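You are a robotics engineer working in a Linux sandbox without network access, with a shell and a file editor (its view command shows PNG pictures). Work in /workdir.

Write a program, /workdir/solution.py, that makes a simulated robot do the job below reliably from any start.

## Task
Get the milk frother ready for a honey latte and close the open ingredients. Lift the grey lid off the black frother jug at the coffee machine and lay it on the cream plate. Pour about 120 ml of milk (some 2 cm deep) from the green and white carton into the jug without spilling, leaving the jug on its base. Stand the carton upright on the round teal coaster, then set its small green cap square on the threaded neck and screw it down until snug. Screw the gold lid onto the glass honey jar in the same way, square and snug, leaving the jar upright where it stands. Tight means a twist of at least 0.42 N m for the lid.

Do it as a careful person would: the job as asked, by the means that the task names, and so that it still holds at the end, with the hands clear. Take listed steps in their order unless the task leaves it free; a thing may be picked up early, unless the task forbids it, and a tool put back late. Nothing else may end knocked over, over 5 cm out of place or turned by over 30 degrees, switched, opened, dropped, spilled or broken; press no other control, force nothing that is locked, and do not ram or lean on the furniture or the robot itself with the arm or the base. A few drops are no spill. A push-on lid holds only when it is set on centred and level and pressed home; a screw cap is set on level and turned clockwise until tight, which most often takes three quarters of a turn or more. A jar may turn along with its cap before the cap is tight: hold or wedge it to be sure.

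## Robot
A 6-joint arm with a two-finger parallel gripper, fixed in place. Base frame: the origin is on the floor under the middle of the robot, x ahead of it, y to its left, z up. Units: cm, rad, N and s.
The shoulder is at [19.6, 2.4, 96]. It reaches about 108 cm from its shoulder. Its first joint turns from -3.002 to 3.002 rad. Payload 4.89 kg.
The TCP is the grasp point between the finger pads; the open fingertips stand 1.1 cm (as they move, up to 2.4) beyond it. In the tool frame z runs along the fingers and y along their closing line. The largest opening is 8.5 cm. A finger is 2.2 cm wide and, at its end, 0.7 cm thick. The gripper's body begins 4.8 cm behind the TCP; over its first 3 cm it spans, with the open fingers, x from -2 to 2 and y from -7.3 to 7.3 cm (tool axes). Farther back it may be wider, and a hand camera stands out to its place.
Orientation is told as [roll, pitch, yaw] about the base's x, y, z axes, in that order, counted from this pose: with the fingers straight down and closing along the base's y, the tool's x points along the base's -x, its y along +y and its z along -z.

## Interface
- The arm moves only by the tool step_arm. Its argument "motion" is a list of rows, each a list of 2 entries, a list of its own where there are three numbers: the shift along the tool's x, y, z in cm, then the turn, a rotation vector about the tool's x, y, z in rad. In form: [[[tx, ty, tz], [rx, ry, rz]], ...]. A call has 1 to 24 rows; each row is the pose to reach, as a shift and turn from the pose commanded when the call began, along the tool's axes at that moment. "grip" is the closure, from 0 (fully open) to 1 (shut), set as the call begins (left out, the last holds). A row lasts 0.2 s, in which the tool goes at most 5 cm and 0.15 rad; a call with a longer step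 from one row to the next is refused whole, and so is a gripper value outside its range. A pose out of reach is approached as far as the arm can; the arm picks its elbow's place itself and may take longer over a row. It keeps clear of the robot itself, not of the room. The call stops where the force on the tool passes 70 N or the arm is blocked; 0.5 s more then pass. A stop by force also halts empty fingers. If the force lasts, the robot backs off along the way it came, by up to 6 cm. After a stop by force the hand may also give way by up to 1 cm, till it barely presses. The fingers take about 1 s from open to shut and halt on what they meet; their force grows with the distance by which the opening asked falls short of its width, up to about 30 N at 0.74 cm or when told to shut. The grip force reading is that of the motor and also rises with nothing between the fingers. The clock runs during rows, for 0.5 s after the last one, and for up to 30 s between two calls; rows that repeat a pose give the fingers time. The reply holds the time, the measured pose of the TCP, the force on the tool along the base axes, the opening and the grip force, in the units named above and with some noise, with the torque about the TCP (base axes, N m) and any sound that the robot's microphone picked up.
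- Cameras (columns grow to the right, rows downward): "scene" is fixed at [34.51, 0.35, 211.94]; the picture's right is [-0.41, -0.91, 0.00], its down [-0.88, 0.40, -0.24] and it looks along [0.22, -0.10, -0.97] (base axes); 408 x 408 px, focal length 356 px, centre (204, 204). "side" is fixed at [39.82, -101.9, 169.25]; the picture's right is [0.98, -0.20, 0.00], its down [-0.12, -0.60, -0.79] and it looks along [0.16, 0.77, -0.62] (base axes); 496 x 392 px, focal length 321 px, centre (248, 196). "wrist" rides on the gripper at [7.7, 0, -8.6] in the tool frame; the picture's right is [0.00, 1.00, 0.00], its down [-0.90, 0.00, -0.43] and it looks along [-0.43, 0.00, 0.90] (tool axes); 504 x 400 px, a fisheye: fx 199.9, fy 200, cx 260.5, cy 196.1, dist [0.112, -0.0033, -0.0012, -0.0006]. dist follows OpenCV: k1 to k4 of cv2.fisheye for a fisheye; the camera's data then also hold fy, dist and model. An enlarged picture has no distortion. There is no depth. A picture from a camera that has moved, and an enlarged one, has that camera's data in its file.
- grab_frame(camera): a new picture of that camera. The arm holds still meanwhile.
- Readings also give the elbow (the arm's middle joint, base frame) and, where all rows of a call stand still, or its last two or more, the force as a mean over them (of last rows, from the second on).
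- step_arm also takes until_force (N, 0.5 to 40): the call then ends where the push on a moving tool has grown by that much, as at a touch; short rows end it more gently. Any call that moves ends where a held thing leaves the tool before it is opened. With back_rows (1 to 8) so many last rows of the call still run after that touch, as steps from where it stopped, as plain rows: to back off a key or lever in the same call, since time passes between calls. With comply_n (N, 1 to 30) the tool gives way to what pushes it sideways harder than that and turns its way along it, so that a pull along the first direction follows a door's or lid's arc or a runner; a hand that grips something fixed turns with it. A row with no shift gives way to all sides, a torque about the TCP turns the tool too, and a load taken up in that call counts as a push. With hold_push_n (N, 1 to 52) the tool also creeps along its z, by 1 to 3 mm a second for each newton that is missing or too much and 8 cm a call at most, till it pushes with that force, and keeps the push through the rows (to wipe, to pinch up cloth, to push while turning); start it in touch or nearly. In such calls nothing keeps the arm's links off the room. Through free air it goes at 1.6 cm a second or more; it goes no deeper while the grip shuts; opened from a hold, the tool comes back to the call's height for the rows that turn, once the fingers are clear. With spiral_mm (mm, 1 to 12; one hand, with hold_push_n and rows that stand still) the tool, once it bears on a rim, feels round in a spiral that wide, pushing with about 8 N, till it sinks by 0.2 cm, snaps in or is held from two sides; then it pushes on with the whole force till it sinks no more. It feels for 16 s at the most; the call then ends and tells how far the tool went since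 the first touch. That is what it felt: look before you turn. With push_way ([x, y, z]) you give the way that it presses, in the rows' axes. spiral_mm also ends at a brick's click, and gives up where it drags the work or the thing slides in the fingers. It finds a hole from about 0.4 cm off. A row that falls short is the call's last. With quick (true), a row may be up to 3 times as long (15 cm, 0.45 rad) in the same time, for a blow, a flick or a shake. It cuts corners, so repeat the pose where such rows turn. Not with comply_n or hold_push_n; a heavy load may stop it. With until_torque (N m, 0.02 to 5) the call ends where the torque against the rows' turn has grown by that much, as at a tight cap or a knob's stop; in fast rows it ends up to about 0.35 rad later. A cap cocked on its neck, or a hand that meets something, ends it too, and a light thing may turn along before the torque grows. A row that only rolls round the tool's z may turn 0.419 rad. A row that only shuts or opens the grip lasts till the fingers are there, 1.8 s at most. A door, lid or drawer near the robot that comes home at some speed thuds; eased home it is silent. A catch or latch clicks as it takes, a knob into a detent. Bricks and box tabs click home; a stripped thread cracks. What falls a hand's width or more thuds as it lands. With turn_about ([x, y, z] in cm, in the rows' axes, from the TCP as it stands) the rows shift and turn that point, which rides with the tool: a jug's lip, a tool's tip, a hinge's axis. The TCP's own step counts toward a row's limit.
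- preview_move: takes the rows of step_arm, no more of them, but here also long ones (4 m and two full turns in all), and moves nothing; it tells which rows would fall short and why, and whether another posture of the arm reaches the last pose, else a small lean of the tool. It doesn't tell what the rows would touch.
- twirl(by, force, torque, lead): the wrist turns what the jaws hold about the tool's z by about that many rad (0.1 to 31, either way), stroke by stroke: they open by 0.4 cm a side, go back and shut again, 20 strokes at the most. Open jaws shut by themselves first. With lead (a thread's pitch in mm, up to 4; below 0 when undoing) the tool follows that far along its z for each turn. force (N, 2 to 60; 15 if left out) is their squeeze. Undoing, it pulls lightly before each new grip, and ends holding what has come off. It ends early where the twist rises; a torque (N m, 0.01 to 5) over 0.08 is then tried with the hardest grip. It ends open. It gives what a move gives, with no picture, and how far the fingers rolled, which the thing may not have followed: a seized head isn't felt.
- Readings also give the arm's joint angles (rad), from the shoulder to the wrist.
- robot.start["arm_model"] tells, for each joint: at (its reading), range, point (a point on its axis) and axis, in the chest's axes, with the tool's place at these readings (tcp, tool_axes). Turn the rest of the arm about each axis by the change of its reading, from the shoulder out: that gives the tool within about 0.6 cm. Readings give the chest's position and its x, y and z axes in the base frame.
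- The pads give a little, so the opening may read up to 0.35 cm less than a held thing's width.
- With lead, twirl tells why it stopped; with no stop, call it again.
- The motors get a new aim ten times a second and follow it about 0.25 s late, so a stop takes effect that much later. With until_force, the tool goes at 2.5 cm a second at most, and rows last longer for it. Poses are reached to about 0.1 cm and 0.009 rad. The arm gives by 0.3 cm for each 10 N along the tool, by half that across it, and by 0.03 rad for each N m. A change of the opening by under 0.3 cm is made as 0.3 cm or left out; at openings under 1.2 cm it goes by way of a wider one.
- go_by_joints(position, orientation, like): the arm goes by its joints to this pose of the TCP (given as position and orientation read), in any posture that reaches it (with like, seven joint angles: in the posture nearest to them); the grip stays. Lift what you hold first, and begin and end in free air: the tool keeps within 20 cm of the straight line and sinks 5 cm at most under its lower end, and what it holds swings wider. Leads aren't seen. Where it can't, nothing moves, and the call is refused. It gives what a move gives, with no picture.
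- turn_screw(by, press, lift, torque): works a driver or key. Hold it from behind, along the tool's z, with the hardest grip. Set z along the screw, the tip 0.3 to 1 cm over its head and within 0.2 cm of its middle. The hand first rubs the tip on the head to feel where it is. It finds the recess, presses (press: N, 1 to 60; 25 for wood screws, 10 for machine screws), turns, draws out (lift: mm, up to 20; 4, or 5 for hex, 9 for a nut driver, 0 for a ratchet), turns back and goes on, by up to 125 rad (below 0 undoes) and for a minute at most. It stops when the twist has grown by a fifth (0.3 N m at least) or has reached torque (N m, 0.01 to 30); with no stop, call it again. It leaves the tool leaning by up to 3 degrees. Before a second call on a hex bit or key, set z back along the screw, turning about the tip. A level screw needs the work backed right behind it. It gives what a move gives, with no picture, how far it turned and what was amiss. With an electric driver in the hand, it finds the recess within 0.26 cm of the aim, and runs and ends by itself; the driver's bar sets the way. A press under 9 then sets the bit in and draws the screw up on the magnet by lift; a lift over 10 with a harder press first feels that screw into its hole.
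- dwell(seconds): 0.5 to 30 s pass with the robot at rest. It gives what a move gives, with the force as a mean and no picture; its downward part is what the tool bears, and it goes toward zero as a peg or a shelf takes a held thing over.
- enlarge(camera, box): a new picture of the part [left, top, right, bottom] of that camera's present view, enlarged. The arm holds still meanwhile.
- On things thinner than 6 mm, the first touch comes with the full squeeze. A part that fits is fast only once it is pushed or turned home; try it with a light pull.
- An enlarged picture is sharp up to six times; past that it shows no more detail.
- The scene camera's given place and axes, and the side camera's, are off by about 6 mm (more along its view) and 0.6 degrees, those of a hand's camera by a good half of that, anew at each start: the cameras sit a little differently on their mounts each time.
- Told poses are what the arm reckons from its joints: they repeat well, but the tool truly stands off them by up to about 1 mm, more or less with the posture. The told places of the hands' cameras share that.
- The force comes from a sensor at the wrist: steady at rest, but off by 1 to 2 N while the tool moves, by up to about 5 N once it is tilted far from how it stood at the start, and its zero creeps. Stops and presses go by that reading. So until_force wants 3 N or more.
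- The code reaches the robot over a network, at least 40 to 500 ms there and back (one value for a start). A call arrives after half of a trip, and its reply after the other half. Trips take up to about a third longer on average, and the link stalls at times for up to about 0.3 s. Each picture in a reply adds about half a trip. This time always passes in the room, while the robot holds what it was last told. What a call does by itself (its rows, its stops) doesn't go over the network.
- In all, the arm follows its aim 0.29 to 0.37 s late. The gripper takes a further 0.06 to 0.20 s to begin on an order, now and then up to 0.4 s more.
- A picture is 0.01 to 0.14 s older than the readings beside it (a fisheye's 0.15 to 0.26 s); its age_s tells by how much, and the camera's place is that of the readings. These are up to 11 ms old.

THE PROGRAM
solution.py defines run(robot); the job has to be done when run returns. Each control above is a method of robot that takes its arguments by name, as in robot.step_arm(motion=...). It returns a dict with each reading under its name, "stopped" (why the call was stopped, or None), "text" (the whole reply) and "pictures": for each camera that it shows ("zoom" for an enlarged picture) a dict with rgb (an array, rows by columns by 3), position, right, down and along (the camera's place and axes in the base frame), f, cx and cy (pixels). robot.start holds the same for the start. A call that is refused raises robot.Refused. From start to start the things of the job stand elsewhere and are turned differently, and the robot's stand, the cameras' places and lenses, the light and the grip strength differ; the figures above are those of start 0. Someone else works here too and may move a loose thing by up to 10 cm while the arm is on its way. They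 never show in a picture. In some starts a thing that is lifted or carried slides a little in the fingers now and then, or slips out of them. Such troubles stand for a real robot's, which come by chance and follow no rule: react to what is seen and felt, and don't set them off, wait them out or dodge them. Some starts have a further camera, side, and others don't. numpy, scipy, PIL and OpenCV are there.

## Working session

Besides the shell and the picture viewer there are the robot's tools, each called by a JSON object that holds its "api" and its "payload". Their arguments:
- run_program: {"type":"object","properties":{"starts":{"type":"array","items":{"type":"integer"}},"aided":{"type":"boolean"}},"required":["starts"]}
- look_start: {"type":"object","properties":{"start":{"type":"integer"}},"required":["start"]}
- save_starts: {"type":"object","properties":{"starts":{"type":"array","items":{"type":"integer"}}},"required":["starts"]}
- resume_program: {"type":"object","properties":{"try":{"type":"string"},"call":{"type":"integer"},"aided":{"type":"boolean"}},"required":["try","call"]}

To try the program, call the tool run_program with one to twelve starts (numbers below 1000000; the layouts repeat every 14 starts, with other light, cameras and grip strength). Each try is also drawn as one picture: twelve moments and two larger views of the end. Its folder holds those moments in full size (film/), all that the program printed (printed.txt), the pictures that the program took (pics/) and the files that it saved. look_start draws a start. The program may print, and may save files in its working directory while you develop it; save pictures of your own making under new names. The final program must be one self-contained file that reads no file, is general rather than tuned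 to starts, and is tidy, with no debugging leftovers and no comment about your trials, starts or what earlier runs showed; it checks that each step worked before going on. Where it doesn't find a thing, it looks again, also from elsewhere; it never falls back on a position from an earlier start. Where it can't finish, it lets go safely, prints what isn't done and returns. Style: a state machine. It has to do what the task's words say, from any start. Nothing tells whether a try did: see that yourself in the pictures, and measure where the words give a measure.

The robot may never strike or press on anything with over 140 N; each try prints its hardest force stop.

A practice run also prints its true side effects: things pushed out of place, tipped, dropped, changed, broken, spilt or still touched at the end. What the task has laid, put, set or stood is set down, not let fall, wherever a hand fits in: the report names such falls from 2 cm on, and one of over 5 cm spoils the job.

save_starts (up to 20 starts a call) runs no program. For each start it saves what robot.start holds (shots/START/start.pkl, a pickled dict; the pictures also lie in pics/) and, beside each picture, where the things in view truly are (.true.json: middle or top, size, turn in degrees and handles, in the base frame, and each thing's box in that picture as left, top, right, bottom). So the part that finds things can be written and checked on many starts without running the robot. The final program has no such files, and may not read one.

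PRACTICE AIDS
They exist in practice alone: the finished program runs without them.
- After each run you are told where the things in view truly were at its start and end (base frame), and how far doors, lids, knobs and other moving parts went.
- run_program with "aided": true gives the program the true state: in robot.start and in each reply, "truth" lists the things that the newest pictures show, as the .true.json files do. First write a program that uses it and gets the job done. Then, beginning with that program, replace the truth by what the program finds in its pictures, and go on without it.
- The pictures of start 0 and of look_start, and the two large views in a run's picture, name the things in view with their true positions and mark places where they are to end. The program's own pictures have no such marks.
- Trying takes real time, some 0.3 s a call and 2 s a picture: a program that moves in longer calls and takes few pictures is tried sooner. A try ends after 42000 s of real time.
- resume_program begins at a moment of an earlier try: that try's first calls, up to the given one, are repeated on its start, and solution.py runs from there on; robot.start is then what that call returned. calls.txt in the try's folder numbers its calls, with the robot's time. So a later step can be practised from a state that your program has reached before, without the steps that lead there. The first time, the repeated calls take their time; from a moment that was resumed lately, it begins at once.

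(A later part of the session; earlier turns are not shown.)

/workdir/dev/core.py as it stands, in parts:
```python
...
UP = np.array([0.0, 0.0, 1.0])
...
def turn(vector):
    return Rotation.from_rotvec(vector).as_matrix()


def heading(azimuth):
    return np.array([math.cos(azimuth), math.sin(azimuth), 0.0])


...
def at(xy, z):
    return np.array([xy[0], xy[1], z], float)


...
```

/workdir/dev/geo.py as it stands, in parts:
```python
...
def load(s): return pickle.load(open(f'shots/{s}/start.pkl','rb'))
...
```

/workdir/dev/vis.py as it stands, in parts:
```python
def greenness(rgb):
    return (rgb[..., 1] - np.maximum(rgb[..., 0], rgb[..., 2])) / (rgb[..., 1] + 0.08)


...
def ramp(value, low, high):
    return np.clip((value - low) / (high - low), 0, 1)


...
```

```bash
cd /workdir; cat dev/cam.py dev/vis.py dev/collect.py dev/t3.py dev/pourlib.py
```

```text
# ---------------------------------------------------------------- pictures

class View:
    """A picture together with its camera."""

    def __init__(self, picture, mount=None):
        self.data = picture
        self.rgb = np.asarray(picture["rgb"])
        self.axes = np.array([picture["right"], picture["down"], picture["along"]], float).T
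        self.position = np.array(picture["position"], float)
        if mount is not None:
            self.position = self.position + self.axes @ mount[:3]
            self.axes = self.axes @ turn(mount[3:])
        self.focal = np.array([picture["f"], picture.get("fy", picture["f"])])
        self.centre = np.array([picture["cx"], picture["cy"]])
        self.bend = picture["dist"] if picture.get("model") == "fisheye" else None

    def pixels(self, points):
        local = (np.asarray(points, float) - self.position) @ self.axes
        if self.bend is None:
            return self.centre + self.focal * local[..., :2] / np.maximum(local[..., 2:], 1e-3)
        off = np.linalg.norm(local[..., :2], axis=-1, keepdims=True) + 1e-9
        angle = np.arctan2(off, local[..., 2:])
        bent = angle * (1 + sum(k * np.minimum(angle, 1.5) ** (2 * n + 2) for n, k in enumerate(self.bend)))
        return self.centre + self.focal * bent * local[..., :2] / off

    def sample(self, points):
        """Colours (0 to 1) seen at a 2-D array of points, and where the picture shows them."""
        where = (self.pixels(points) - 0.5).astype(np.float32)
        u, v = where[..., 0], where[..., 1]
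        height, width = self.rgb.shape[:2]
        shown = (u > 1) & (u < width - 2) & (v > 1) & (v < height - 2)
        if self.bend is not None:
            shown &= np.hypot(u - self.centre[0], v - self.centre[1]) < 0.48 * width
        colours = cv2.remap(self.rgb.astype(np.float32) / 255, u, v, cv2.INTER_LINEAR,
                            borderMode=cv2.BORDER_REPLICATE)
        return colours, shown


def greenness(rgb):
    return (rgb[..., 1] - np.maximum(rgb[..., 0], rgb[..., 2])) / (rgb[..., 1] + 0.08)


def tealness(rgb):
    return (np.minimum(rgb[..., 1], rgb[..., 2]) - rgb[..., 0]) / (rgb.max(axis=-1) + 0.08)


def goldness(rgb):
    red, green, blue = np.moveaxis(rgb, -1, 0)
    return (green - blue - 1.5 * np.maximum(abs(red - 1.12 * green) - 0.12 * green, 0)) / (red + 0.08)


def redness(rgb):
    return (rgb[..., 0] - rgb[..., 1:].max(axis=-1)) / (rgb[..., 0] + 0.08)


def whiteness(rgb):
    return rgb.min(axis=-1)


def lightness(rgb):
    return np.log(rgb.mean(axis=-1) + 0.05)


def ramp(value, low, high):
    return np.clip((value - low) / (high - low), 0, 1)


class Plan:
    """A level patch of the room, as a grid on which pictures are laid."""

    def __init__(self, bounds, height, cell):
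        self.cell = cell
        x, y = np.meshgrid(np.arange(bounds[0], bounds[1], cell), np.arange(bounds[2], bounds[3], cell),
                           indexing="ij")
        self.points = np.dstack([x, y, np.full(x.shape, height)])

    def offsets(self, reach):
        span = np.arange(-math.ceil(reach / self.cell), math.ceil(reach / self.cell) + 1) * self.cell
        return np.meshgrid(span, span, indexing="ij")

    def ring_mean(self, values, inner, outer):
        radius = np.hypot(*self.offsets(outer))
        ring = ((radius >= inner) & (radius <= outer)).astype(np.float32)
        return cv2.filter2D(values.astype(np.float32), -1, ring / ring.sum(), borderType=cv2.BORDER_REPLICATE)

    def circle_score(self, values, radius, faint):
        """How well the edges run along a circle of this radius round each cell (0 to 1)."""
        smooth = ndimage.gaussian_filter(values, 0.8)
        edge = np.gradient(smooth, axis=0) + 1j * np.gradient(smooth, axis=1)
        way = edge ** 2 / (abs(edge) ** 2 + faint ** 2)
        x, y = self.offsets(radius + 3 * self.cell)
        ring = np.exp(-((np.hypot(x, y) - radius) / self.cell) ** 2)
        wanted = np.exp(2j * np.arctan2(y, x)) * ring / ring.sum()
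        return sum(cv2.filter2D(part(way).astype(np.float32), -1, part(wanted).astype(np.float32),
                                borderType=cv2.BORDER_CONSTANT) for part in (np.real, np.imag))

    def peaks(self, score, least, count=3):
        """The best separate places of a score, as (point, score)."""
        found = []
        score = score.copy()
        while len(found) < count and score.max() > least:
            cell = np.unravel_index(score.argmax(), score.shape)
            found.append((self.points[cell].copy(), float(score[cell])))
            score[np.linalg.norm(self.points - self.points[cell], axis=2) < 4] = -1
        return found


def disc_score(cue, low, high, radius):
    """Score of a plain disc that stands out from what lies round it."""
    def score(plan, rgb):
        like = ramp(cue(rgb), low, high)
        return plan.ring_mean(like, 0, 0.9 * radius) - plan.ring_mean(like, 1.1 * radius + 0.5, 1.3 * radius + 1.5)
    return score


def plate_score(plan, rgb):
    white = whiteness(rgb)
    like = ramp(white / max(np.percentile(white, 98), 0.6), 0.7, 0.9)
    contrast = plan.ring_mean(like, 6.5, 9.0) - plan.ring_mean(like, 10.0, 11.5)
    return 0.5 * contrast + 0.7 * plan.circle_score(lightness(rgb), 9.5, 0.04)


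def carton_score(plan, rgb):
    green = ramp(greenness(rgb), 0.05, 0.2)
    return np.minimum(plan.ring_mean(green, 2.2, 3.2), 1 - plan.ring_mean(green, 0, 1.5)) \
        - 0.7 * plan.ring_mean(green, 5.2, 6.2)


def jar_score(plan, rgb):
    honey = plan.ring_mean(ramp(redness(rgb), 0.1, 0.35), 0, 2.2)
    collar = np.minimum(rgb[..., 0], rgb[..., 1])
    ring = ramp(plan.ring_mean(collar, 2.45, 2.95) - plan.ring_mean(collar, 1.5, 2.2), 0, 0.3)
    return np.sqrt(np.maximum(honey, 0) * ring)


def jug_score(plan, rgb):
    dark = 1 - ramp(plan.ring_mean(rgb.max(axis=-1), 0, 4.0), 0.6, 0.85)
    return 1.5 * plan.circle_score(lightness(rgb), 4.55, 0.025) * dark


import pickle
def run(robot):
    arm=Arm(robot); rec=[]; T={}
    def upd(d):
        for t in d.get('truth',[]):
            n=t['name']
            if n=='lid': n='gold' if t['size'][0]>4 else 'cap'
            T[n]=t
    def keep(tag,d,cam):
        upd(d); rec.append(dict(tag=tag,pic=d['pictures'][cam],truth=dict(T),tcp=arm.position.copy(),axes=arm.axes.copy(),opening=arm.opening)); return View(d['pictures'][cam])
    def look(tag,P=None,r=None):
        v=keep(tag,robot.grab_frame(camera='wrist'),'wrist')
        if P is not None:
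            ring=np.array(P)+r*np.array([[math.cos(a),math.sin(a),0] for a in np.arange(8)*math.pi/4])
            px=v.pixels(ring); c=(px.min(0)+px.max(0))/2; h=max((px.max(0)-px.min(0)).max()/2,20)
            c=np.clip(c,[h,h],[504-h,400-h])
            keep(tag+'_z',robot.enlarge(camera='wrist',box=[int(c[0]-h),int(c[1]-h),int(c[0]+h),int(c[1]+h)]),'zoom')
    upd(robot.start)
    for c in robot.start['pictures']: keep('start_'+c,robot.start,c)
    arm.go([44,arm.position[1]*0.3-25,138],0); 
    arm.go([56,-48,134],0); look('s1')
    arm.go([56,-24,134],0); look('s2')
    arm.go([56,0,134],0); look('s3')
    arm.go([66,0,132],math.pi/2,DOWNWARD); look('s4')
    J=T['frother jug']['centre']
    arm.go(at(J,127)+[0,-4,0]); look('jug1',at(J,117),7)
    arm.go(at(J,124)+[0,0,0]); look('jug2',at(J,117),7)
    arm.go([66,0,128])
    def obs():
        c=T['milk carton']['centre']; j=T['preserve jar']['centre']
        return Obstacles([[c[0],c[1],4.9,115],[j[0],j[1],3.6,101.5],[J[0],J[1],5.3,120]],coffee_corner(J))
    C=T['milk carton']['centre']; arm.go(at(C,TRAVEL),0); look('carton_hi',at(C,114),7); C=T['milk carton']['centre']
    q1=arm.joints[0]
    arm.go(at(C,120),q1+2.2)
    for k in range(4):
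        if k: arm.roll(1.5)
        look('neck%d'%k,at(C,114.8),2.6)
    arm.go(at(C,TRAVEL),0)
    for name,key,top,r in (('jar','preserve jar',100.3,4.6),('gold','gold',93,4.2),('cap','cap',92.6,2.6),('coaster','coaster',92.3,7),('plate','side plate',93.8,11)):
        if key not in T: print('not in truth',key); continue
        P=T[key]['centre']; arm.go(at(P,TRAVEL),0); look(name+'_hi',at(P,top),r+3); P=T[key]['centre']
        if name in('coaster','plate'): continue
        z=top+6.5; o=obs(); q1=arm.joints[0]
        best=max((min(o.room([(at(P,zz),hand(a)) for zz in (z,z+6,z+12,z+18)]),5)-0.01*abs(a),a) for a in q1+np.arange(-2.8,2.9,0.2))
        if best[0]<1: print('no room',name,best); continue
        arm.go(at(P,TRAVEL),best[1]); arm.go(at(P,z)); look(name+'_lo',at(P,top),r); arm.go(at(P,TRAVEL))
    pickle.dump(rec,open('rec.pkl','wb'))
for f in ('core','cam','vis'): exec(open(f'dev/{f}.py').read())
import pickle,glob,sys
DIRS=sorted(glob.glob('runs/011_start*')+glob.glob('runs/012_start*'))
K={'plate':('side plate',93.8,0.5,plate_score),'coaster':('coaster',92.3,0.4,disc_score(tealness,0.1,0.3,5)),'carton':('milk carton',113.4,0.3,carton_score),
'jar':('preserve jar',100.2,0.25,jar_score),'gold':('gold',93,0.3,disc_score(goldness,0.15,0.3,3.05)),'cap':('cap',92.4,0.25,disc_score(greenness,0.08,0.22,1.35)),'jug':('frother lid',116.9,0.25,jug_score)}
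for name,(key,z,cell,fn) in K.items():
    if len(sys.argv)>1 and name not in sys.argv[1:]: continue
    out=[];tm=0
    for D in DIRS:
        rec=pickle.load(open(D+'/rec.pkl','rb')); R={r['tag']:r for r in rec}; T=np.array(rec[-1]['truth'][key]['centre'])
        t=time.time(); plan=Plan(WORKTOP,z,cell); S=[]
        for tag in ('s1','s2','s3','s4'):
            rgb,shown=View(R[tag]['pic']).sample(plan.points); rgb[~shown]=0.25; S.append(fn(plan,rgb)*shown)
        S=np.sort(S,axis=0); s=(S[-1]+S[-2])/2
        pk=plan.peaks(s,0.0); tm+=time.time()-t
        good=[p for p in pk if gap(p[0],T)<2.5]; bad=[p for p in pk if gap(p[0],T)>=2.5]
        out.append('%.2f/%.2f(%.1f)'%(good[0][1] if good else 0,bad[0][1] if bad else 0,gap(good[0][0],T) if good else 9))
    print(name,'%.1fs'%(tm/len(DIRS)),' '.join(out))
def side(az,p): return rz(az)@ry(-(math.pi/2-p))@R0
def weigh(a,t=2):
    d=a.take(a.r.dwell(seconds=t)); return np.array(d['mean force'])
J=np.array([72,19.2,116.8])
PP=math.radians(27); az=math.radians(-3); A=rz(az)[:,0]; R=side(az,PP)
lip=R.T@(0.6*A+[0,0,114.8-103.5]+rz(az)[:,1]*1.0)
def pose(th,off=-1.5,gap=1):
    th=math.radians(th)
    Rr=rx(-th)@side(0,PP); t=max(th,math.radians(50))
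    L=J+[0,off,gap+(2.45+(4.5+off)*math.cos(t))/math.sin(t)]
    k=max(0,1-th/math.radians(50)); L=L+[0,-9*k,2*k]
    return L-Rr@lip,Rr
```

```bash
cd /workdir; cat dev/showrec.py; python dev/showrec.py 6 260 neck0_z,jar_lo_z,gold_lo_z,cap_lo_z,jug2_z,carton_hi_z runs/012_start14 runs/012_start16 runs/012_start19 runs/012_start22; python -c "
import pickle
rec=pickle.load(open('runs/012_start14/rec.pkl','rb'))
for r in rec:
    p=r['pic']; print(r['tag'],p['rgb'].shape,round(p['f']),r['tcp'].round(1), p.get('age_s'))
print(rec[-1]['truth'])
"; nproc
```

```text
import pickle,sys,cv2,numpy as np,glob
# showrec.py cols size tags(comma) dirs...
cols,S=int(sys.argv[1]),int(sys.argv[2]); tags=sys.argv[3].split(','); ims=[]
for d in sys.argv[4:]:
    for r in pickle.load(open(d+'/rec.pkl','rb')):
        if r['tag'] in tags or tags==['all'] and not r['tag'].startswith('start'):
            im=r['pic']['rgb'][:,:,::-1]; k=S/max(im.shape[:2]); im=cv2.resize(im,None,fx=k,fy=k,interpolation=cv2.INTER_AREA)
            c=np.zeros((S,S,3),np.uint8); c[:im.shape[0],:im.shape[1]]=im[:S,:S]; cv2.putText(c,d.split('start')[-1]+' '+r['tag'],(2,12),0,.4,(0,0,255)); ims.append(c)
while len(ims)%cols: ims.append(np.zeros_like(ims[0]))
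cv2.imwrite('/workdir/dev/m.png',np.vstack([np.hstack(ims[i:i+cols]) for i in range(0,len(ims),cols)]))
start_scene (408, 408, 3) 342 [ 37.5   9.9 137.8] 0.113
start_wrist (400, 504, 3) 200 [ 37.5   9.9 137.8] 0.158
start_side (392, 496, 3) 329 [ 37.5   9.9 137.8] 0.124
s1 (400, 504, 3) 200 [ 53.5 -42.6 134.7] 0.185
s2 (400, 504, 3) 200 [ 56. -24. 134.] 0.17
s3 (400, 504, 3) 200 [ 56.   0. 134.] 0.163
s4 (400, 504, 3) 200 [ 66.   0. 132.] 0.188
jug1 (400, 504, 3) 200 [ 72.   15.2 127. ] 0.172
jug1_z (504, 504, 3) 762 [ 72.   15.2 127. ] 0.165
jug2 (400, 504, 3) 200 [ 72.   19.2 124. ] 0.161
jug2_z (504, 504, 3) 595 [ 72.   19.2 124. ] 0.188
carton_hi (400, 504, 3) 200 [ 56.  -22.1 124.1] 0.166
carton_hi_z (504, 504, 3) 690 [ 56.  -22.1 124.1] 0.183
neck0 (400, 504, 3) 200 [ 56.1 -22.  120. ] 0.184
neck0_z (504, 504, 3) 1500 [ 56.1 -22.  120. ] 0.167
neck1 (400, 504, 3) 200 [ 56.1 -22.  120. ] 0.162
neck1_z (504, 504, 3) 1502 [ 56.1 -22.  120. ] 0.178
neck2 (400, 504, 3) 200 [ 56.1 -22.  120. ] 0.16
neck2_z (504, 504, 3) 1500 [ 56.1 -22.  120. ] 0.186
neck3 (400, 504, 3) 200 [ 56.1 -22.1 120. ] 0.181
neck3_z (504, 504, 3) 1523 [ 56.1 -22.1 120. ] 0.164
jar_hi (400, 504, 3) 200 [ 78.8 -15.1 123.9] 0.18
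jar_hi_z (504, 504, 3) 1050 [ 78.8 -15.1 123.9] 0.163
gold_hi (400, 504, 3) 200 [4.80e+01 1.00e-01 1.24e+02] 0.185
gold_hi_z (504, 504, 3) 1309 [4.80e+01 1.00e-01 1.24e+02] 0.168
gold_lo (400, 504, 3) 200 [48.   0.1 99.5] 0.182
gold_lo_z (504, 504, 3) 999 [48.   0.1 99.5] 0.165
cap_hi (400, 504, 3) 200 [ 50.  -30.1 124. ] 0.169
cap_hi_z (504, 504, 3) 1691 [ 50.  -30.1 124. ] 0.162
coaster_hi (400, 504, 3) 200 [ 44.7 -56.5 124.1] 0.186
coaster_hi_z (504, 504, 3) 942 [ 44.7 -56.5 124.1] 0.179
plate_hi (400, 504, 3) 200 [ 64.9 -45.3 124. ] 0.173
plate_hi_z (504, 504, 3) 807 [ 64.9 -45.3 124. ] 0.189
{'frother lid': {'name': 'frother lid', 'centre': [72.0, 19.2, 118.0], 'size': [9.2, 9.2, 3.7], 'yaw': 0.0, 'tilt': 0, 'foot_top_z': [116.2, 119.9]}, 'side plate': {'name': 'side plate', 'centre': [82.9, -35.3, 92.6], 'size': [19.0, 19.0, 2.3], 'yaw': 76.0, 'tilt': 0, 'foot_top_z': [91.5, 93.8]}, 'milk carton': {'name': 'milk carton', 'centre': [56.1, -22.1, 103.1], 'size': [6.9, 6.9, 23.3], 'yaw': 87.0, 'tilt': 0, 'foot_top_z': [91.5, 114.8]}, 'frother jug': {'name': 'frother jug', 'centre': [72.0, 19.2, 110.5], 'size': [9.0, 9.0, 12.5], 'yaw': 0.0, 'tilt': 0, 'foot_top_z': [104.3, 116.8]}, 'coaster': {'name': 'coaster', 'centre': [44.7, -56.6, 91.9], 'size': [10.0, 10.0, 0.8], 'yaw': 118.0, 'tilt': 0, 'foot_top_z': [91.5, 92.3]}, 'preserve jar': {'name': 'preserve jar', 'centre': [80.0, -14.9, 96.4], 'size': [7.2, 7.2, 9.8], 'yaw': -137.0, 'tilt': 0, 'foot_top_z': [91.5, 101.3]}, 'coffee machine lid': {'name': 'coffee machine lid', 'centre': [73.1, 32.8, 128.4], 'handles': [[66.5, 32.8, 128.3]], 'moves': 'turns', 'axis': [0.0, 1.0, 0.0], 'pivot': [78.5, 32.9, 127.8], 'now': -0.0, 'shut_open': [0.0, 80.0]}, 'cap': {'name': 'lid', 'centre': [50.0, -30.0, 92.0], 'size': [2.7, 2.7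, 1.1], 'yaw': 0.0, 'tilt': 0, 'foot_top_z': [91.5, 92.6]}, 'milk frother base': {'name': 'milk frother base', 'centre': [72.0, 19.2, 102.0], 'size': [10.6, 10.6, 5.5], 'yaw': -90.0, 'tilt': 0, 'foot_top_z': [99.3, 104.8]}, 'gold': {'name': 'lid', 'centre': [48.0, 0.0, 92.2], 'size': [6.1, 6.1, 1.5], 'yaw': 0.0, 'tilt': 0, 'foot_top_z': [91.5, 93.0]}, 'cup size dial': {'name': 'cup size dial', 'centre': [84.5, 32.9, 127.2], 'handles': [[84.5, 32.9, 127.9]], 'moves': 'turns', 'axis': [0.0, 0.0, -1.0], 'pivot': [84.5, 32.9, 126.3], 'now': -0.0, 'shut_open': [-50.0, 50.0]}, 'coffee machine plug': {'name': 'coffee machine plug', 'centre': [68.5, 41.7, 123.5], 'size': [3.6, 4.0, 4.3], 'yaw': 0.0, 'tilt': 90, 'foot_top_z': [121.5, 125.5]}, 'pod coffee machine': {'name': 'pod coffee machine', 'centre': [82.4, 32.8, 112.8], 'size': [13.2, 33.7, 27.0], 'yaw': -90.0, 'tilt': 0, 'foot_top_z': [99.3, 126.3]}, 'brew button': {'name': 'brew button', 'centre': [86.0, 28.7, 126.3], 'handles': [[86.0, 28.7, 126.4]], 'moves': 'slides', 'axis': [0.0, 0.0, -1.0], 'now': -0.0, 'shut_open': [0.0, 0.2]}, 'water tank': {'name': 'water tank', 'centre': [93.4, 32.8, 113.3], 'size': [9.4, 9.4, 24.0], 'yaw': 0.0, 'tilt': 0, 'foot_top_z': [101.3, 125.3]}, 'milk frother base cord': {'name': 'milk frother base cord', 'centre': [90.3, 20.8, 99.8], 'corners': [[101.2, 18.7, 98.4], [77.2, 19.2, 100.5], [77.2, 19.2, 100.5], [101.1, 18.5, 98.0]], 'top_z': 100.5}, 'pod drawer stand': {'name': 'pod drawer stand', 'centre': [81.5, 26.5, 95.4], 'size': [27.0, 35.0, 7.8], 'yaw': -90.0, 'tilt': 0, 'foot_top_z': [91.5, 99.3]}, 'pod drawer': {'name': 'pod drawer', 'centre': [77.7, 26.6, 93.3], 'handles': [[61.0, 26.6, 95.5]], 'moves': 'slides', 'axis': [-1.0, 0.0, 0.0], 'now': 0.01, 'shut_open': [0.0, 24.0]}, 'pod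 coffee machine cord': {'name': 'pod coffee machine cord', 'centre': [73.9, 39.5, 99.8], 'corners': [[85.3, 42.7, 95.7], [66.9, 42.1, 108.6], [71.5, 36.1, 92.1], [86.5, 39.5, 101.2]], 'top_z': 120.5}, 'wash program dial': {'name': 'wash program dial', 'centre': [33.7, -22.0, 82.7], 'handles': [[33.0, -22.0, 82.7]], 'moves': 'turns', 'axis': [1.0, 0.0, 0.0], 'pivot': [35.0, -22.0, 82.7], 'now': -90.0, 'shut_open': [-90.0, 45.0]}, 'coffee pod': {'name': 'coffee pod', 'centre': [78.3, 24.2, 94.2], 'size': [4.3, 4.1, 3.0], 'yaw': -100.0, 'tilt': 0, 'foot_top_z': [92.7, 95.7]}, 'frother button': {'name': 'frother button', 'centre': [66.8, 19.2, 101.8], 'handles': [[66.7, 19.2, 101.8]], 'moves': 'slides', 'axis': [1.0, 0.0, 0.0], 'now': -0.0, 'shut_open': [0.0, 0.2]}, 'coffee corner top drawer': {'name': 'coffee corner top drawer', 'centre': [55.8, 20.1, 75.5], 'handles': [[32.6, 20.1, 77.8]], 'moves': 'slides', 'axis': [-1.0, 0.0, 0.0], 'now': 0.0, 'shut_open': [0.0, 42.0]}}
2
```

View /workdir/dev/m.png

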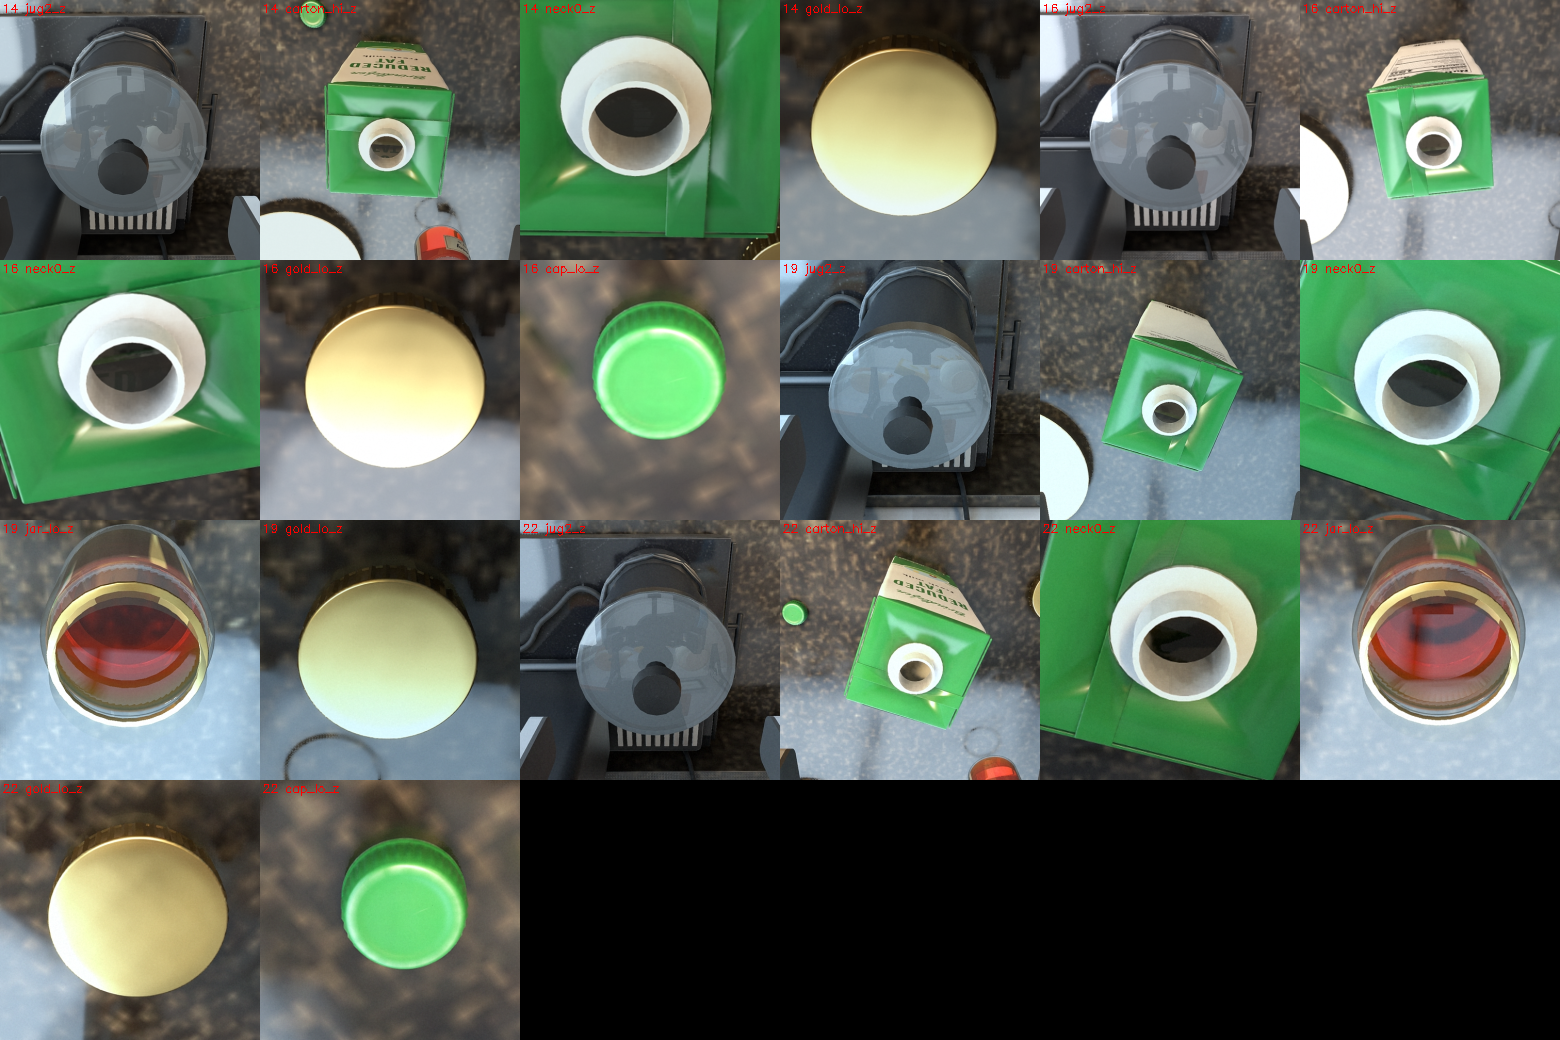

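```bash
cd /workdir; cat > dev/cam.py <<'EOF'
# ---------------------------------------------------------------- pictures

class View:
    """A picture with its camera; `mount` (shift and turn in the tool's axes) corrects the told place."""

    def __init__(self, picture, tool=np.eye(3), mount=np.zeros(6)):
        self.picture, self.tool = picture, tool
        self.rgb = np.asarray(picture["rgb"], np.float32) / 255
        told = np.array([picture["right"], picture["down"], picture["along"]], float).T
        self.axes = turn(tool @ mount[3:]) @ told
        self.position = np.array(picture["position"], float) + tool @ mount[:3]
        self.focal = np.array([picture["f"], picture.get("fy", picture["f"])])
        self.centre = np.array([picture["cx"], picture["cy"]])
        self.bend = picture["dist"] if picture.get("model") == "fisheye" else None

    def pixels(self, points):
        local = (np.asarray(points, float) - self.position) @ self.axes
        if self.bend is None:
            return self.centre + self.focal * local[..., :2] / np.maximum(local[..., 2:], 1e-3)
        off = np.linalg.norm(local[..., :2], axis=-1, keepdims=True) + 1e-9
        angle = np.arctan2(off, local[..., 2:])
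        bent = angle * (1 + sum(k * np.minimum(angle, 1.5) ** (2 * n + 2) for n, k in enumerate(self.bend)))
        return self.centre + self.focal * bent * local[..., :2] / off

    def sample(self, points):
        """Colours (0 to 1) seen at a 2-D array of points, and where the picture shows them."""
        where = (self.pixels(points) - 0.5).astype(np.float32)
        u, v = where[..., 0], where[..., 1]
        height, width = self.rgb.shape[:2]
        shown = (u > 1) & (u < width - 2) & (v > 1) & (v < height - 2)
        if self.bend is not None:
            shown &= np.hypot(u - self.centre[0], v - self.centre[1]) < 0.48 * width
        return cv2.remap(self.rgb, u, v, cv2.INTER_LINEAR, borderMode=cv2.BORDER_REPLICATE), shown

    def box(self, middle, radius):
        """The square of the picture that holds a ball."""
        seen = self.pixels(middle + radius * np.vstack([np.eye(3), -np.eye(3)]))
        height, width = self.rgb.shape[:2]
        half = np.clip(np.ptp(seen, axis=0).max() / 2, 20, height / 2)
        u, v = np.clip(self.pixels(middle), half, [width - half, height - half])
        return [int(u - half), int(v - half), int(u + half), int(v + half)]


EOF
cat > dev/t4.py <<'EOF'
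for f in ('core','cam','vis'): exec(open(f'dev/{f}.py').read())
import pickle,glob,sys
DIRS=sorted(glob.glob('runs/011_start*')+glob.glob('runs/012_start*'))
# polar unwrap display
tag,key,z,r0,r1=sys.argv[1],sys.argv[2],*map(float,sys.argv[3:6])
ims=[]
for D in DIRS:
    rec=pickle.load(open(D+'/rec.pkl','rb')); R={r['tag']:r for r in rec}
    if tag not in R: continue
    r=R[tag]; v=View(r['pic']); T=at(r['truth'][key]['centre'],z)
    a0=math.atan2(*(v.position-T)[1::-1]); u=heading(a0); w=heading(a0+math.pi/2)
    s=np.linspace(-r1,r1,300); P=T+s[:,None,None]*-u+s[None,:,None]*w
    rgb,_=v.sample(P); im=(rgb[:,:,::-1]*255).astype(np.uint8).copy(); cv2.circle(im,(150,150),int(r0/r1*150),(255,0,255)); ims.append(im)
ims=ims[:10]
while len(ims)%5: ims.append(np.zeros_like(ims[0]))
cv2.imwrite('dev/m.png',np.vstack([np.hstack(ims[i:i+5]) for i in range(0,len(ims),5)]))
EOF
python dev/t4.py jar_lo_z 'preserve jar' 100.2 2.9 4.2
```

```text
(no output)
```

View /workdir/dev/m.png

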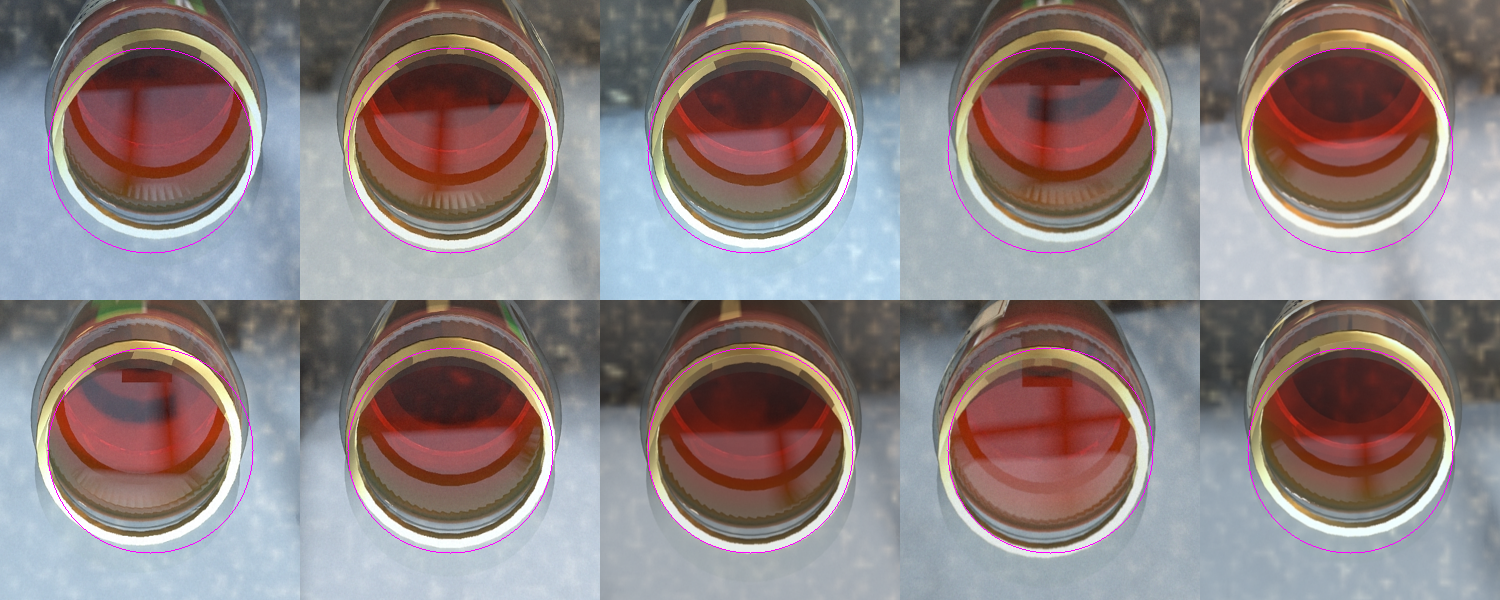

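```bash
cd /workdir; cat > dev/fit.py <<'EOF'
class Edge(NamedTuple):
    """A level circle round a thing's axis, across which `cue` falls on the way out."""
    radius: float
    height: float                    # above the thing's reference height
    cue: Callable
    near: float = 0.0                # the arc that shows, in rad from the side next to the camera
    far: float = math.pi


def edge_strength(view, centre, edge, offsets):
    """Spokes of an edge's arc, and how sharply the cue falls at each offset along each spoke."""
    angles = np.linspace(-math.pi, math.pi, 72, endpoint=False) + math.pi / 72
    angles = angles[(abs(angles) >= edge.near) & (abs(angles) <= edge.far)]
    angles += math.atan2(*(view.position - centre)[1::-1])
    spokes = np.array([heading(angle) for angle in angles])
    rgb, shown = view.sample(centre + edge.height * UP + spokes[:, None] * (edge.radius + offsets)[:, None])
    return spokes, -ndimage.gaussian_filter1d(edge.cue(rgb), 2.0, axis=1, order=1) * shown


def fit_outline(view, guess, edges, reach):
    """Centre of a round thing within `reach` of the guess, and the share of its outline that was seen."""
    centre = np.array(guess, float)
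    size = max(edge.radius for edge in edges)
    pixel = np.linalg.norm(view.position - centre) / view.focal[0]
    cell = max(size / 100, pixel / 2)

    span = np.arange(-reach, reach + cell, 2 * cell)
    shifts = np.dstack(np.meshgrid(span, span)).reshape(-1, 2)
    votes = np.zeros(len(shifts))
    for edge in edges:
        offsets = np.arange(-1.5 * reach, 1.5 * reach + cell, cell)
        spokes, strength = edge_strength(view, centre, edge, offsets)
        strength = ndimage.maximum_filter1d(strength / (abs(strength) + 0.02), 3, axis=1)
        along = shifts @ spokes[:, :2].T
        out = along + np.sqrt(np.maximum(edge.radius ** 2 - (shifts ** 2).sum(axis=1)[:, None] + along ** 2, 0))
        index = np.clip(np.rint((out - edge.radius - offsets[0]) / cell).astype(int), 0, len(offsets) - 1)
        votes += strength[np.arange(len(spokes)), index].sum(axis=1)
    centre[:2] += shifts[votes.argmax()]

    offsets = np.arange(-12, 13) * cell
    for _ in range(3):
        found = [edge_strength(view, centre, edge, offsets) for edge in edges]
        spokes, strength = np.vstack([part[0] for part in found]), np.vstack([part[1] for part in found])
        strength = np.maximum(strength, 0) * np.exp(-(offsets / (8 * cell)) ** 2)
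        crest = np.maximum(strength - 0.7 * strength.max(axis=1, keepdims=True), 0) + 1e-12
        out = crest @ offsets / crest.sum(axis=1)
        clear = strength.max(axis=1) > 0.008
        model = np.c_[spokes[:, :2], np.ones(len(spokes))]
        miss = out
        for _ in range(6):
            weight = clear / (1 + (miss / (1.5 * cell)) ** 2)
            fit = np.linalg.solve(model.T @ (model * weight[:, None]) + np.diag([0.1, 0.1, 1]), model.T @ (weight * out))
            miss = out - model @ fit
        centre[:2] += fit[:2]
    DBG[:]=[fit[2]]
    return centre, float(np.mean(clear & (abs(miss) < 2 * cell) & (abs(fit[2]) < 6 * cell)))
EOF
cat > dev/t5.py <<'EOF'
from typing import Callable,NamedTuple
DBG=[]
for f in ('core','cam','vis','fit'): exec(open(f'dev/{f}.py').read())
import pickle,glob,sys
DIRS=sorted(glob.glob('runs/011_start*')+glob.glob('runs/012_start*'))
DATA={}
for D in DIRS:
    DATA[D.split('start')[1]]={r['tag']:r for r in pickle.load(open(D+'/rec.pkl','rb'))}
def pale(rgb): return 1-ramp(greenness(rgb),-0.05,0.45)
NECK=[Edge(1.75,-1.3,pale,0,2.1),Edge(1.13,0,pale,2.75)]
def calib(R,edges=NECK,verbose=False):
    A=[];b=[];q=[]
    for k in range(4):
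        r=R['neck%d_z'%k]; T=at(r['truth']['milk carton']['centre'],114.8)
        c,s=fit_outline(View(r['pic'],r['axes']),T,edges,1.0); q.append((s,DBG[0]))
        A.append(np.c_[np.eye(2),-r['axes'][:2,:2]]); b.append(c[:2])
    A=np.vstack(A); b=np.hstack(b); x=np.linalg.lstsq(A,b,rcond=None)[0]
    if verbose: print('c err',(x[:2]-T[:2]).round(2),'mount',x[2:].round(2),'res %.3f'%np.abs(A@x-b).max(),'sup',np.round([a for a,_ in q],2),'dr',np.round([a for _,a in q],3))
    return np.r_[x[2:],0,0,0,0]
if __name__=='__main__':
  for s,R in DATA.items():
    t=time.time(); print(s,end=' '); calib(R,verbose=True)
  print(time.time()-t)
EOF
python dev/t5.py
```

```text
1 c err [ 0.05 -0.08] mount [-0.15  0.1 ] res 0.040 sup [0.89 0.62 1.   0.93] dr [-0.092 -0.062 -0.103 -0.07 ]
3 c err [ 0.05 -0.05] mount [ 0.06 -0.03] res 0.014 sup [0.88 0.91 0.86 0.86] dr [-0.059 -0.069 -0.063 -0.062]
14 c err [0.06 0.01] mount [-0.06  0.26] res 0.037 sup [0.77 1.   0.61 0.91] dr [-0.052 -0.097 -0.016 -0.091]
16 c err [0.12 0.06] mount [-0.23 -0.08] res 0.122 sup [0.61 0.64 0.75 0.79] dr [-0.013 -0.022 -0.098 -0.015]
18 c err [ 0.   -0.11] mount [0.45 0.25] res 0.021 sup [1.   0.88 0.86 0.86] dr [-0.069 -0.059 -0.063 -0.054]
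19 c err [ 0.08 -0.02] mount [0.3  0.06] res 0.134 sup [0.43 0.54 0.62 0.54] dr [ 0.011 -0.017 -0.031 -0.014]
20 c err [ 0.05 -0.03] mount [-0.11  0.26] res 0.045 sup [0.55 0.64 0.86 0.89] dr [-0.027 -0.023 -0.088 -0.086]
21 c err [ 0.04 -0.01] mount [-0.15 -0.13] res 0.021 sup [0.82 0.89 0.89 0.82] dr [-0.092 -0.092 -0.082 -0.078]
22 c err [0.03 0.  ] mount [ 0.17 -0.36] res 0.021 sup [0.59 0.59 0.75 0.57] dr [-0.048 -0.063 -0.083 -0.061]
23 c err [0.03 0.  ] mount [ 0.14 -0.05] res 0.058 sup [0.62 0.89 0.77 0.66] dr [ 0.012 -0.091 -0.057 -0.039]
24 c err [0.03 0.06] mount [ 0.03 -0.25] res 0.021 sup [0.86 0.91 0.86 0.86] dr [-0.057 -0.063 -0.057 -0.063]
25 c err [0.06 0.06] mount [0.33 0.06] res 0.069 sup [0.77 0.93 0.62 0.8 ] dr [-0.033 -0.086 -0.011 -0.091]
26 c err [ 0.05 -0.09] mount [ 0.41 -0.25] res 0.029 sup [0.86 0.57 0.73 0.68] dr [-0.076 -0.043 -0.068 -0.05 ]
27 c err [-0.02  0.08] mount [-0.02  0.17] res 0.096 sup [0.41 0.61 0.43 0.  ] dr [ 0.006 -0.066 -0.032 -0.122]
0.032735586166381836
```

```bash
cd /workdir; cat > dev/t6.py <<'EOF'
exec(open('dev/t5.py').read().split("if __name__")[0])
ims=[]
for s in ['1','16','19','27','22','24']:
    R=DATA[s]; r=R['neck0_z']; v=View(r['pic'],r['axes']); T=at(r['truth']['milk carton']['centre'],113.5)
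    c,sup=fit_outline(v,T,[Edge(1.7,0,pale,0,2.0)],1.0); print(s,sup,DBG)
    a0=math.atan2(*(v.position-T)[1::-1]); u=heading(a0); w=heading(a0+math.pi/2)
    t=np.linspace(-2.5,2.5,500); P=c+t[:,None,None]*-u+t[None,:,None]*w
    rgb,_=v.sample(P); im=(rgb[:,:,::-1]*255).astype(np.uint8).copy(); cv2.circle(im,(250,250),int((1.7+DBG[0])*100),(255,0,255))
    for z,rr in ((114.8,1.13),(114.8,0.97)):
        Q=at(c,z)+rr*np.array([heading(a) for a in np.arange(0,6.3,0.15)]); Q=v.position+(Q-v.position)*((113.5-v.position[2])/(Q[:,2:]-v.position[2]))
        for q in Q: cv2.circle(im,(int(250+100*(q-c)@w),int(250-100*(q-c)@u)),1,(0,0,255),-1)
    ims.append(im)
cv2.imwrite('dev/m.png',np.vstack([np.hstack(ims[i:i+3]) for i in range(0,len(ims),3)]))
EOF
python dev/t6.py
```

```text
1 1.0 [np.float64(-0.04937288536715408)]
16 0.6304347826086957 [np.float64(0.006312201875451813)]
19 1.0 [np.float64(-0.08104060490700127)]
27 1.0 [np.float64(-0.08191874126454798)]
22 1.0 [np.float64(-0.07963995455110988)]
24 1.0 [np.float64(-0.008591872927930861)]
```

View /workdir/dev/m.png

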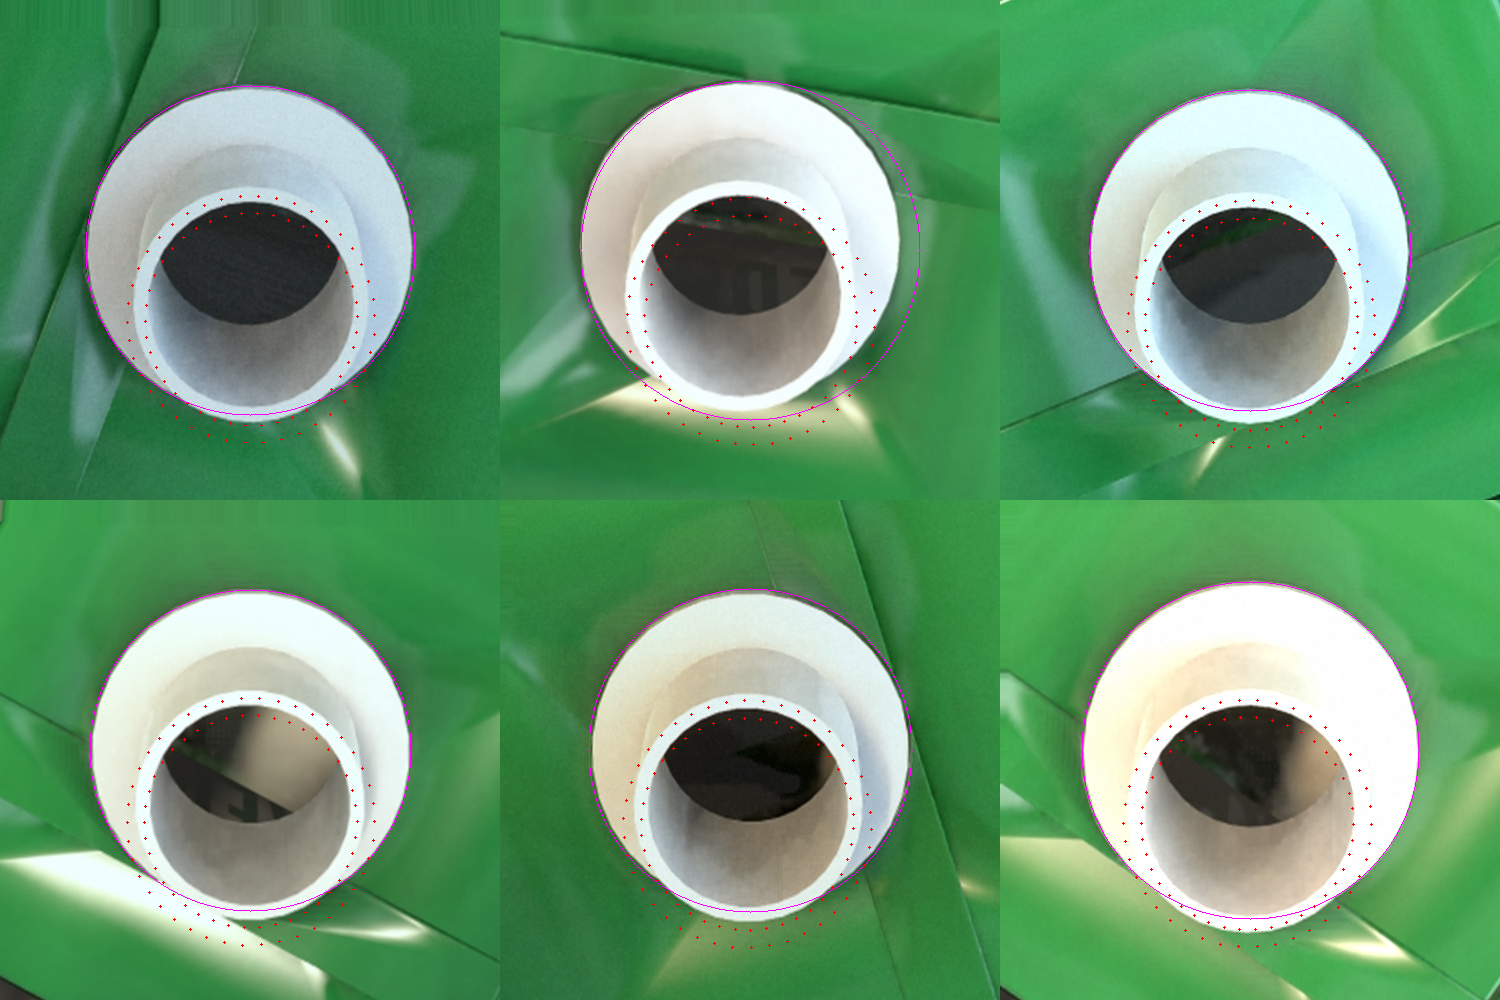

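```bash
cd /workdir; sed -i 's/maximum_filter1d(strength \/ (abs(strength) + 0.02), 3, axis=1)/maximum_filter1d(strength \/ (abs(strength) + 0.02), 5, axis=1)/' dev/fit.py
cat > dev/t6.py <<'EOF'
exec(open('dev/t5.py').read().split("if __name__")[0])
def darkness(rgb): return 1-rgb.min(axis=-1)
def edges(p): return [Edge(p[0],-p[1],whiteness,0,2.2),Edge(p[2],0,whiteness,2.75),Edge(p[3],0,darkness,0,0.9)]
# measure each edge's offset given flange fit
out=[]
for s,R in DATA.items():
  for k in range(4):
    r=R['neck%d_z'%k]; v=View(r['pic'],r['axes']); T=at(r['truth']['milk carton']['centre'],114.8)
    c,sup=fit_outline(v,T,[Edge(1.62,-1.1,whiteness,0,2.2)],1.0); d=DBG[0]
    row=[sup,d]
    for e in (Edge(1.05,0,whiteness,2.8),Edge(0.92,0,darkness,0,0.3),Edge(0.92,0,darkness,0.7,0.9)):
        o=np.arange(-20,21)*0.01; sp,st=edge_strength(v,c,e,o); row.append(np.median(o[st.argmax(1)]))
    out.append(row)
out=np.array(out); print(np.median(out,0).round(3),out.std(0).round(3),out[:,0].min())
for s,R in DATA.items():
    print(s,end=' '); calib(R,edges([1.62,1.1,1.05,0.92]),True)
EOF
python dev/t6.py
```

```text
[ 1.    -0.013 -0.02   0.06   0.05 ] [0.    0.024 0.032 0.009 0.012] 1.0
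1 c err [ 0.04 -0.08] mount [-0.27  0.1 ] res 0.007 sup [0.74 0.74 0.74 0.74] dr [-0.009 -0.013 -0.012 -0.009]
3 c err [ 0.05 -0.05] mount [-0.04 -0.03] res 0.013 sup [0.99 0.94 0.9  0.97] dr [0.02  0.018 0.021 0.021]
14 c err [0.05 0.01] mount [-0.18  0.28] res 0.027 sup [0.74 0.74 0.74 0.81] dr [-0.001 -0.    -0.003  0.005]
16 c err [0.07 0.06] mount [-0.37 -0.05] res 0.023 sup [0.74 0.64 0.74 0.74] dr [-0.037 -0.031 -0.039 -0.034]
18 c err [ 0.01 -0.11] mount [0.35 0.24] res 0.011 sup [1.   0.97 0.85 1.  ] dr [0.029 0.031 0.03  0.029]
19 c err [ 0.02 -0.03] mount [0.09 0.1 ] res 0.007 sup [0.74 0.74 0.74 0.73] dr [-0.038 -0.041 -0.044 -0.039]
20 c err [ 0.03 -0.05] mount [-0.25  0.24] res 0.012 sup [0.74 0.74 0.74 0.74] dr [-0.001 -0.004 -0.006 -0.003]
21 c err [0.04 0.  ] mount [-0.28 -0.13] res 0.009 sup [0.74 0.74 0.74 0.74] dr [-0.03  -0.026 -0.028 -0.028]
22 c err [ 0.05 -0.01] mount [-0.03 -0.29] res 0.022 sup [0.74 0.74 0.74 0.37] dr [-0.044 -0.045 -0.048 -0.035]
23 c err [0.06 0.  ] mount [-0.03  0.  ] res 0.008 sup [0.74 0.74 0.74 0.74] dr [-0.012 -0.011 -0.011 -0.014]
24 c err [0.04 0.06] mount [-0.06 -0.25] res 0.020 sup [1. 1. 1. 1.] dr [0.034 0.029 0.028 0.029]
25 c err [0.01 0.05] mount [0.18 0.07] res 0.023 sup [0.74 0.74 0.74 0.74] dr [-0.02  -0.018 -0.017 -0.015]
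26 c err [ 0.04 -0.08] mount [ 0.27 -0.25] res 0.016 sup [0.74 0.74 0.74 0.74] dr [-0.001 -0.007 -0.005 -0.007]
27 c err [-0.02  0.05] mount [-0.22  0.14] res 0.019 sup [0.73 0.74 0.74 0.74] dr [-0.041 -0.044 -0.049 -0.042]
```

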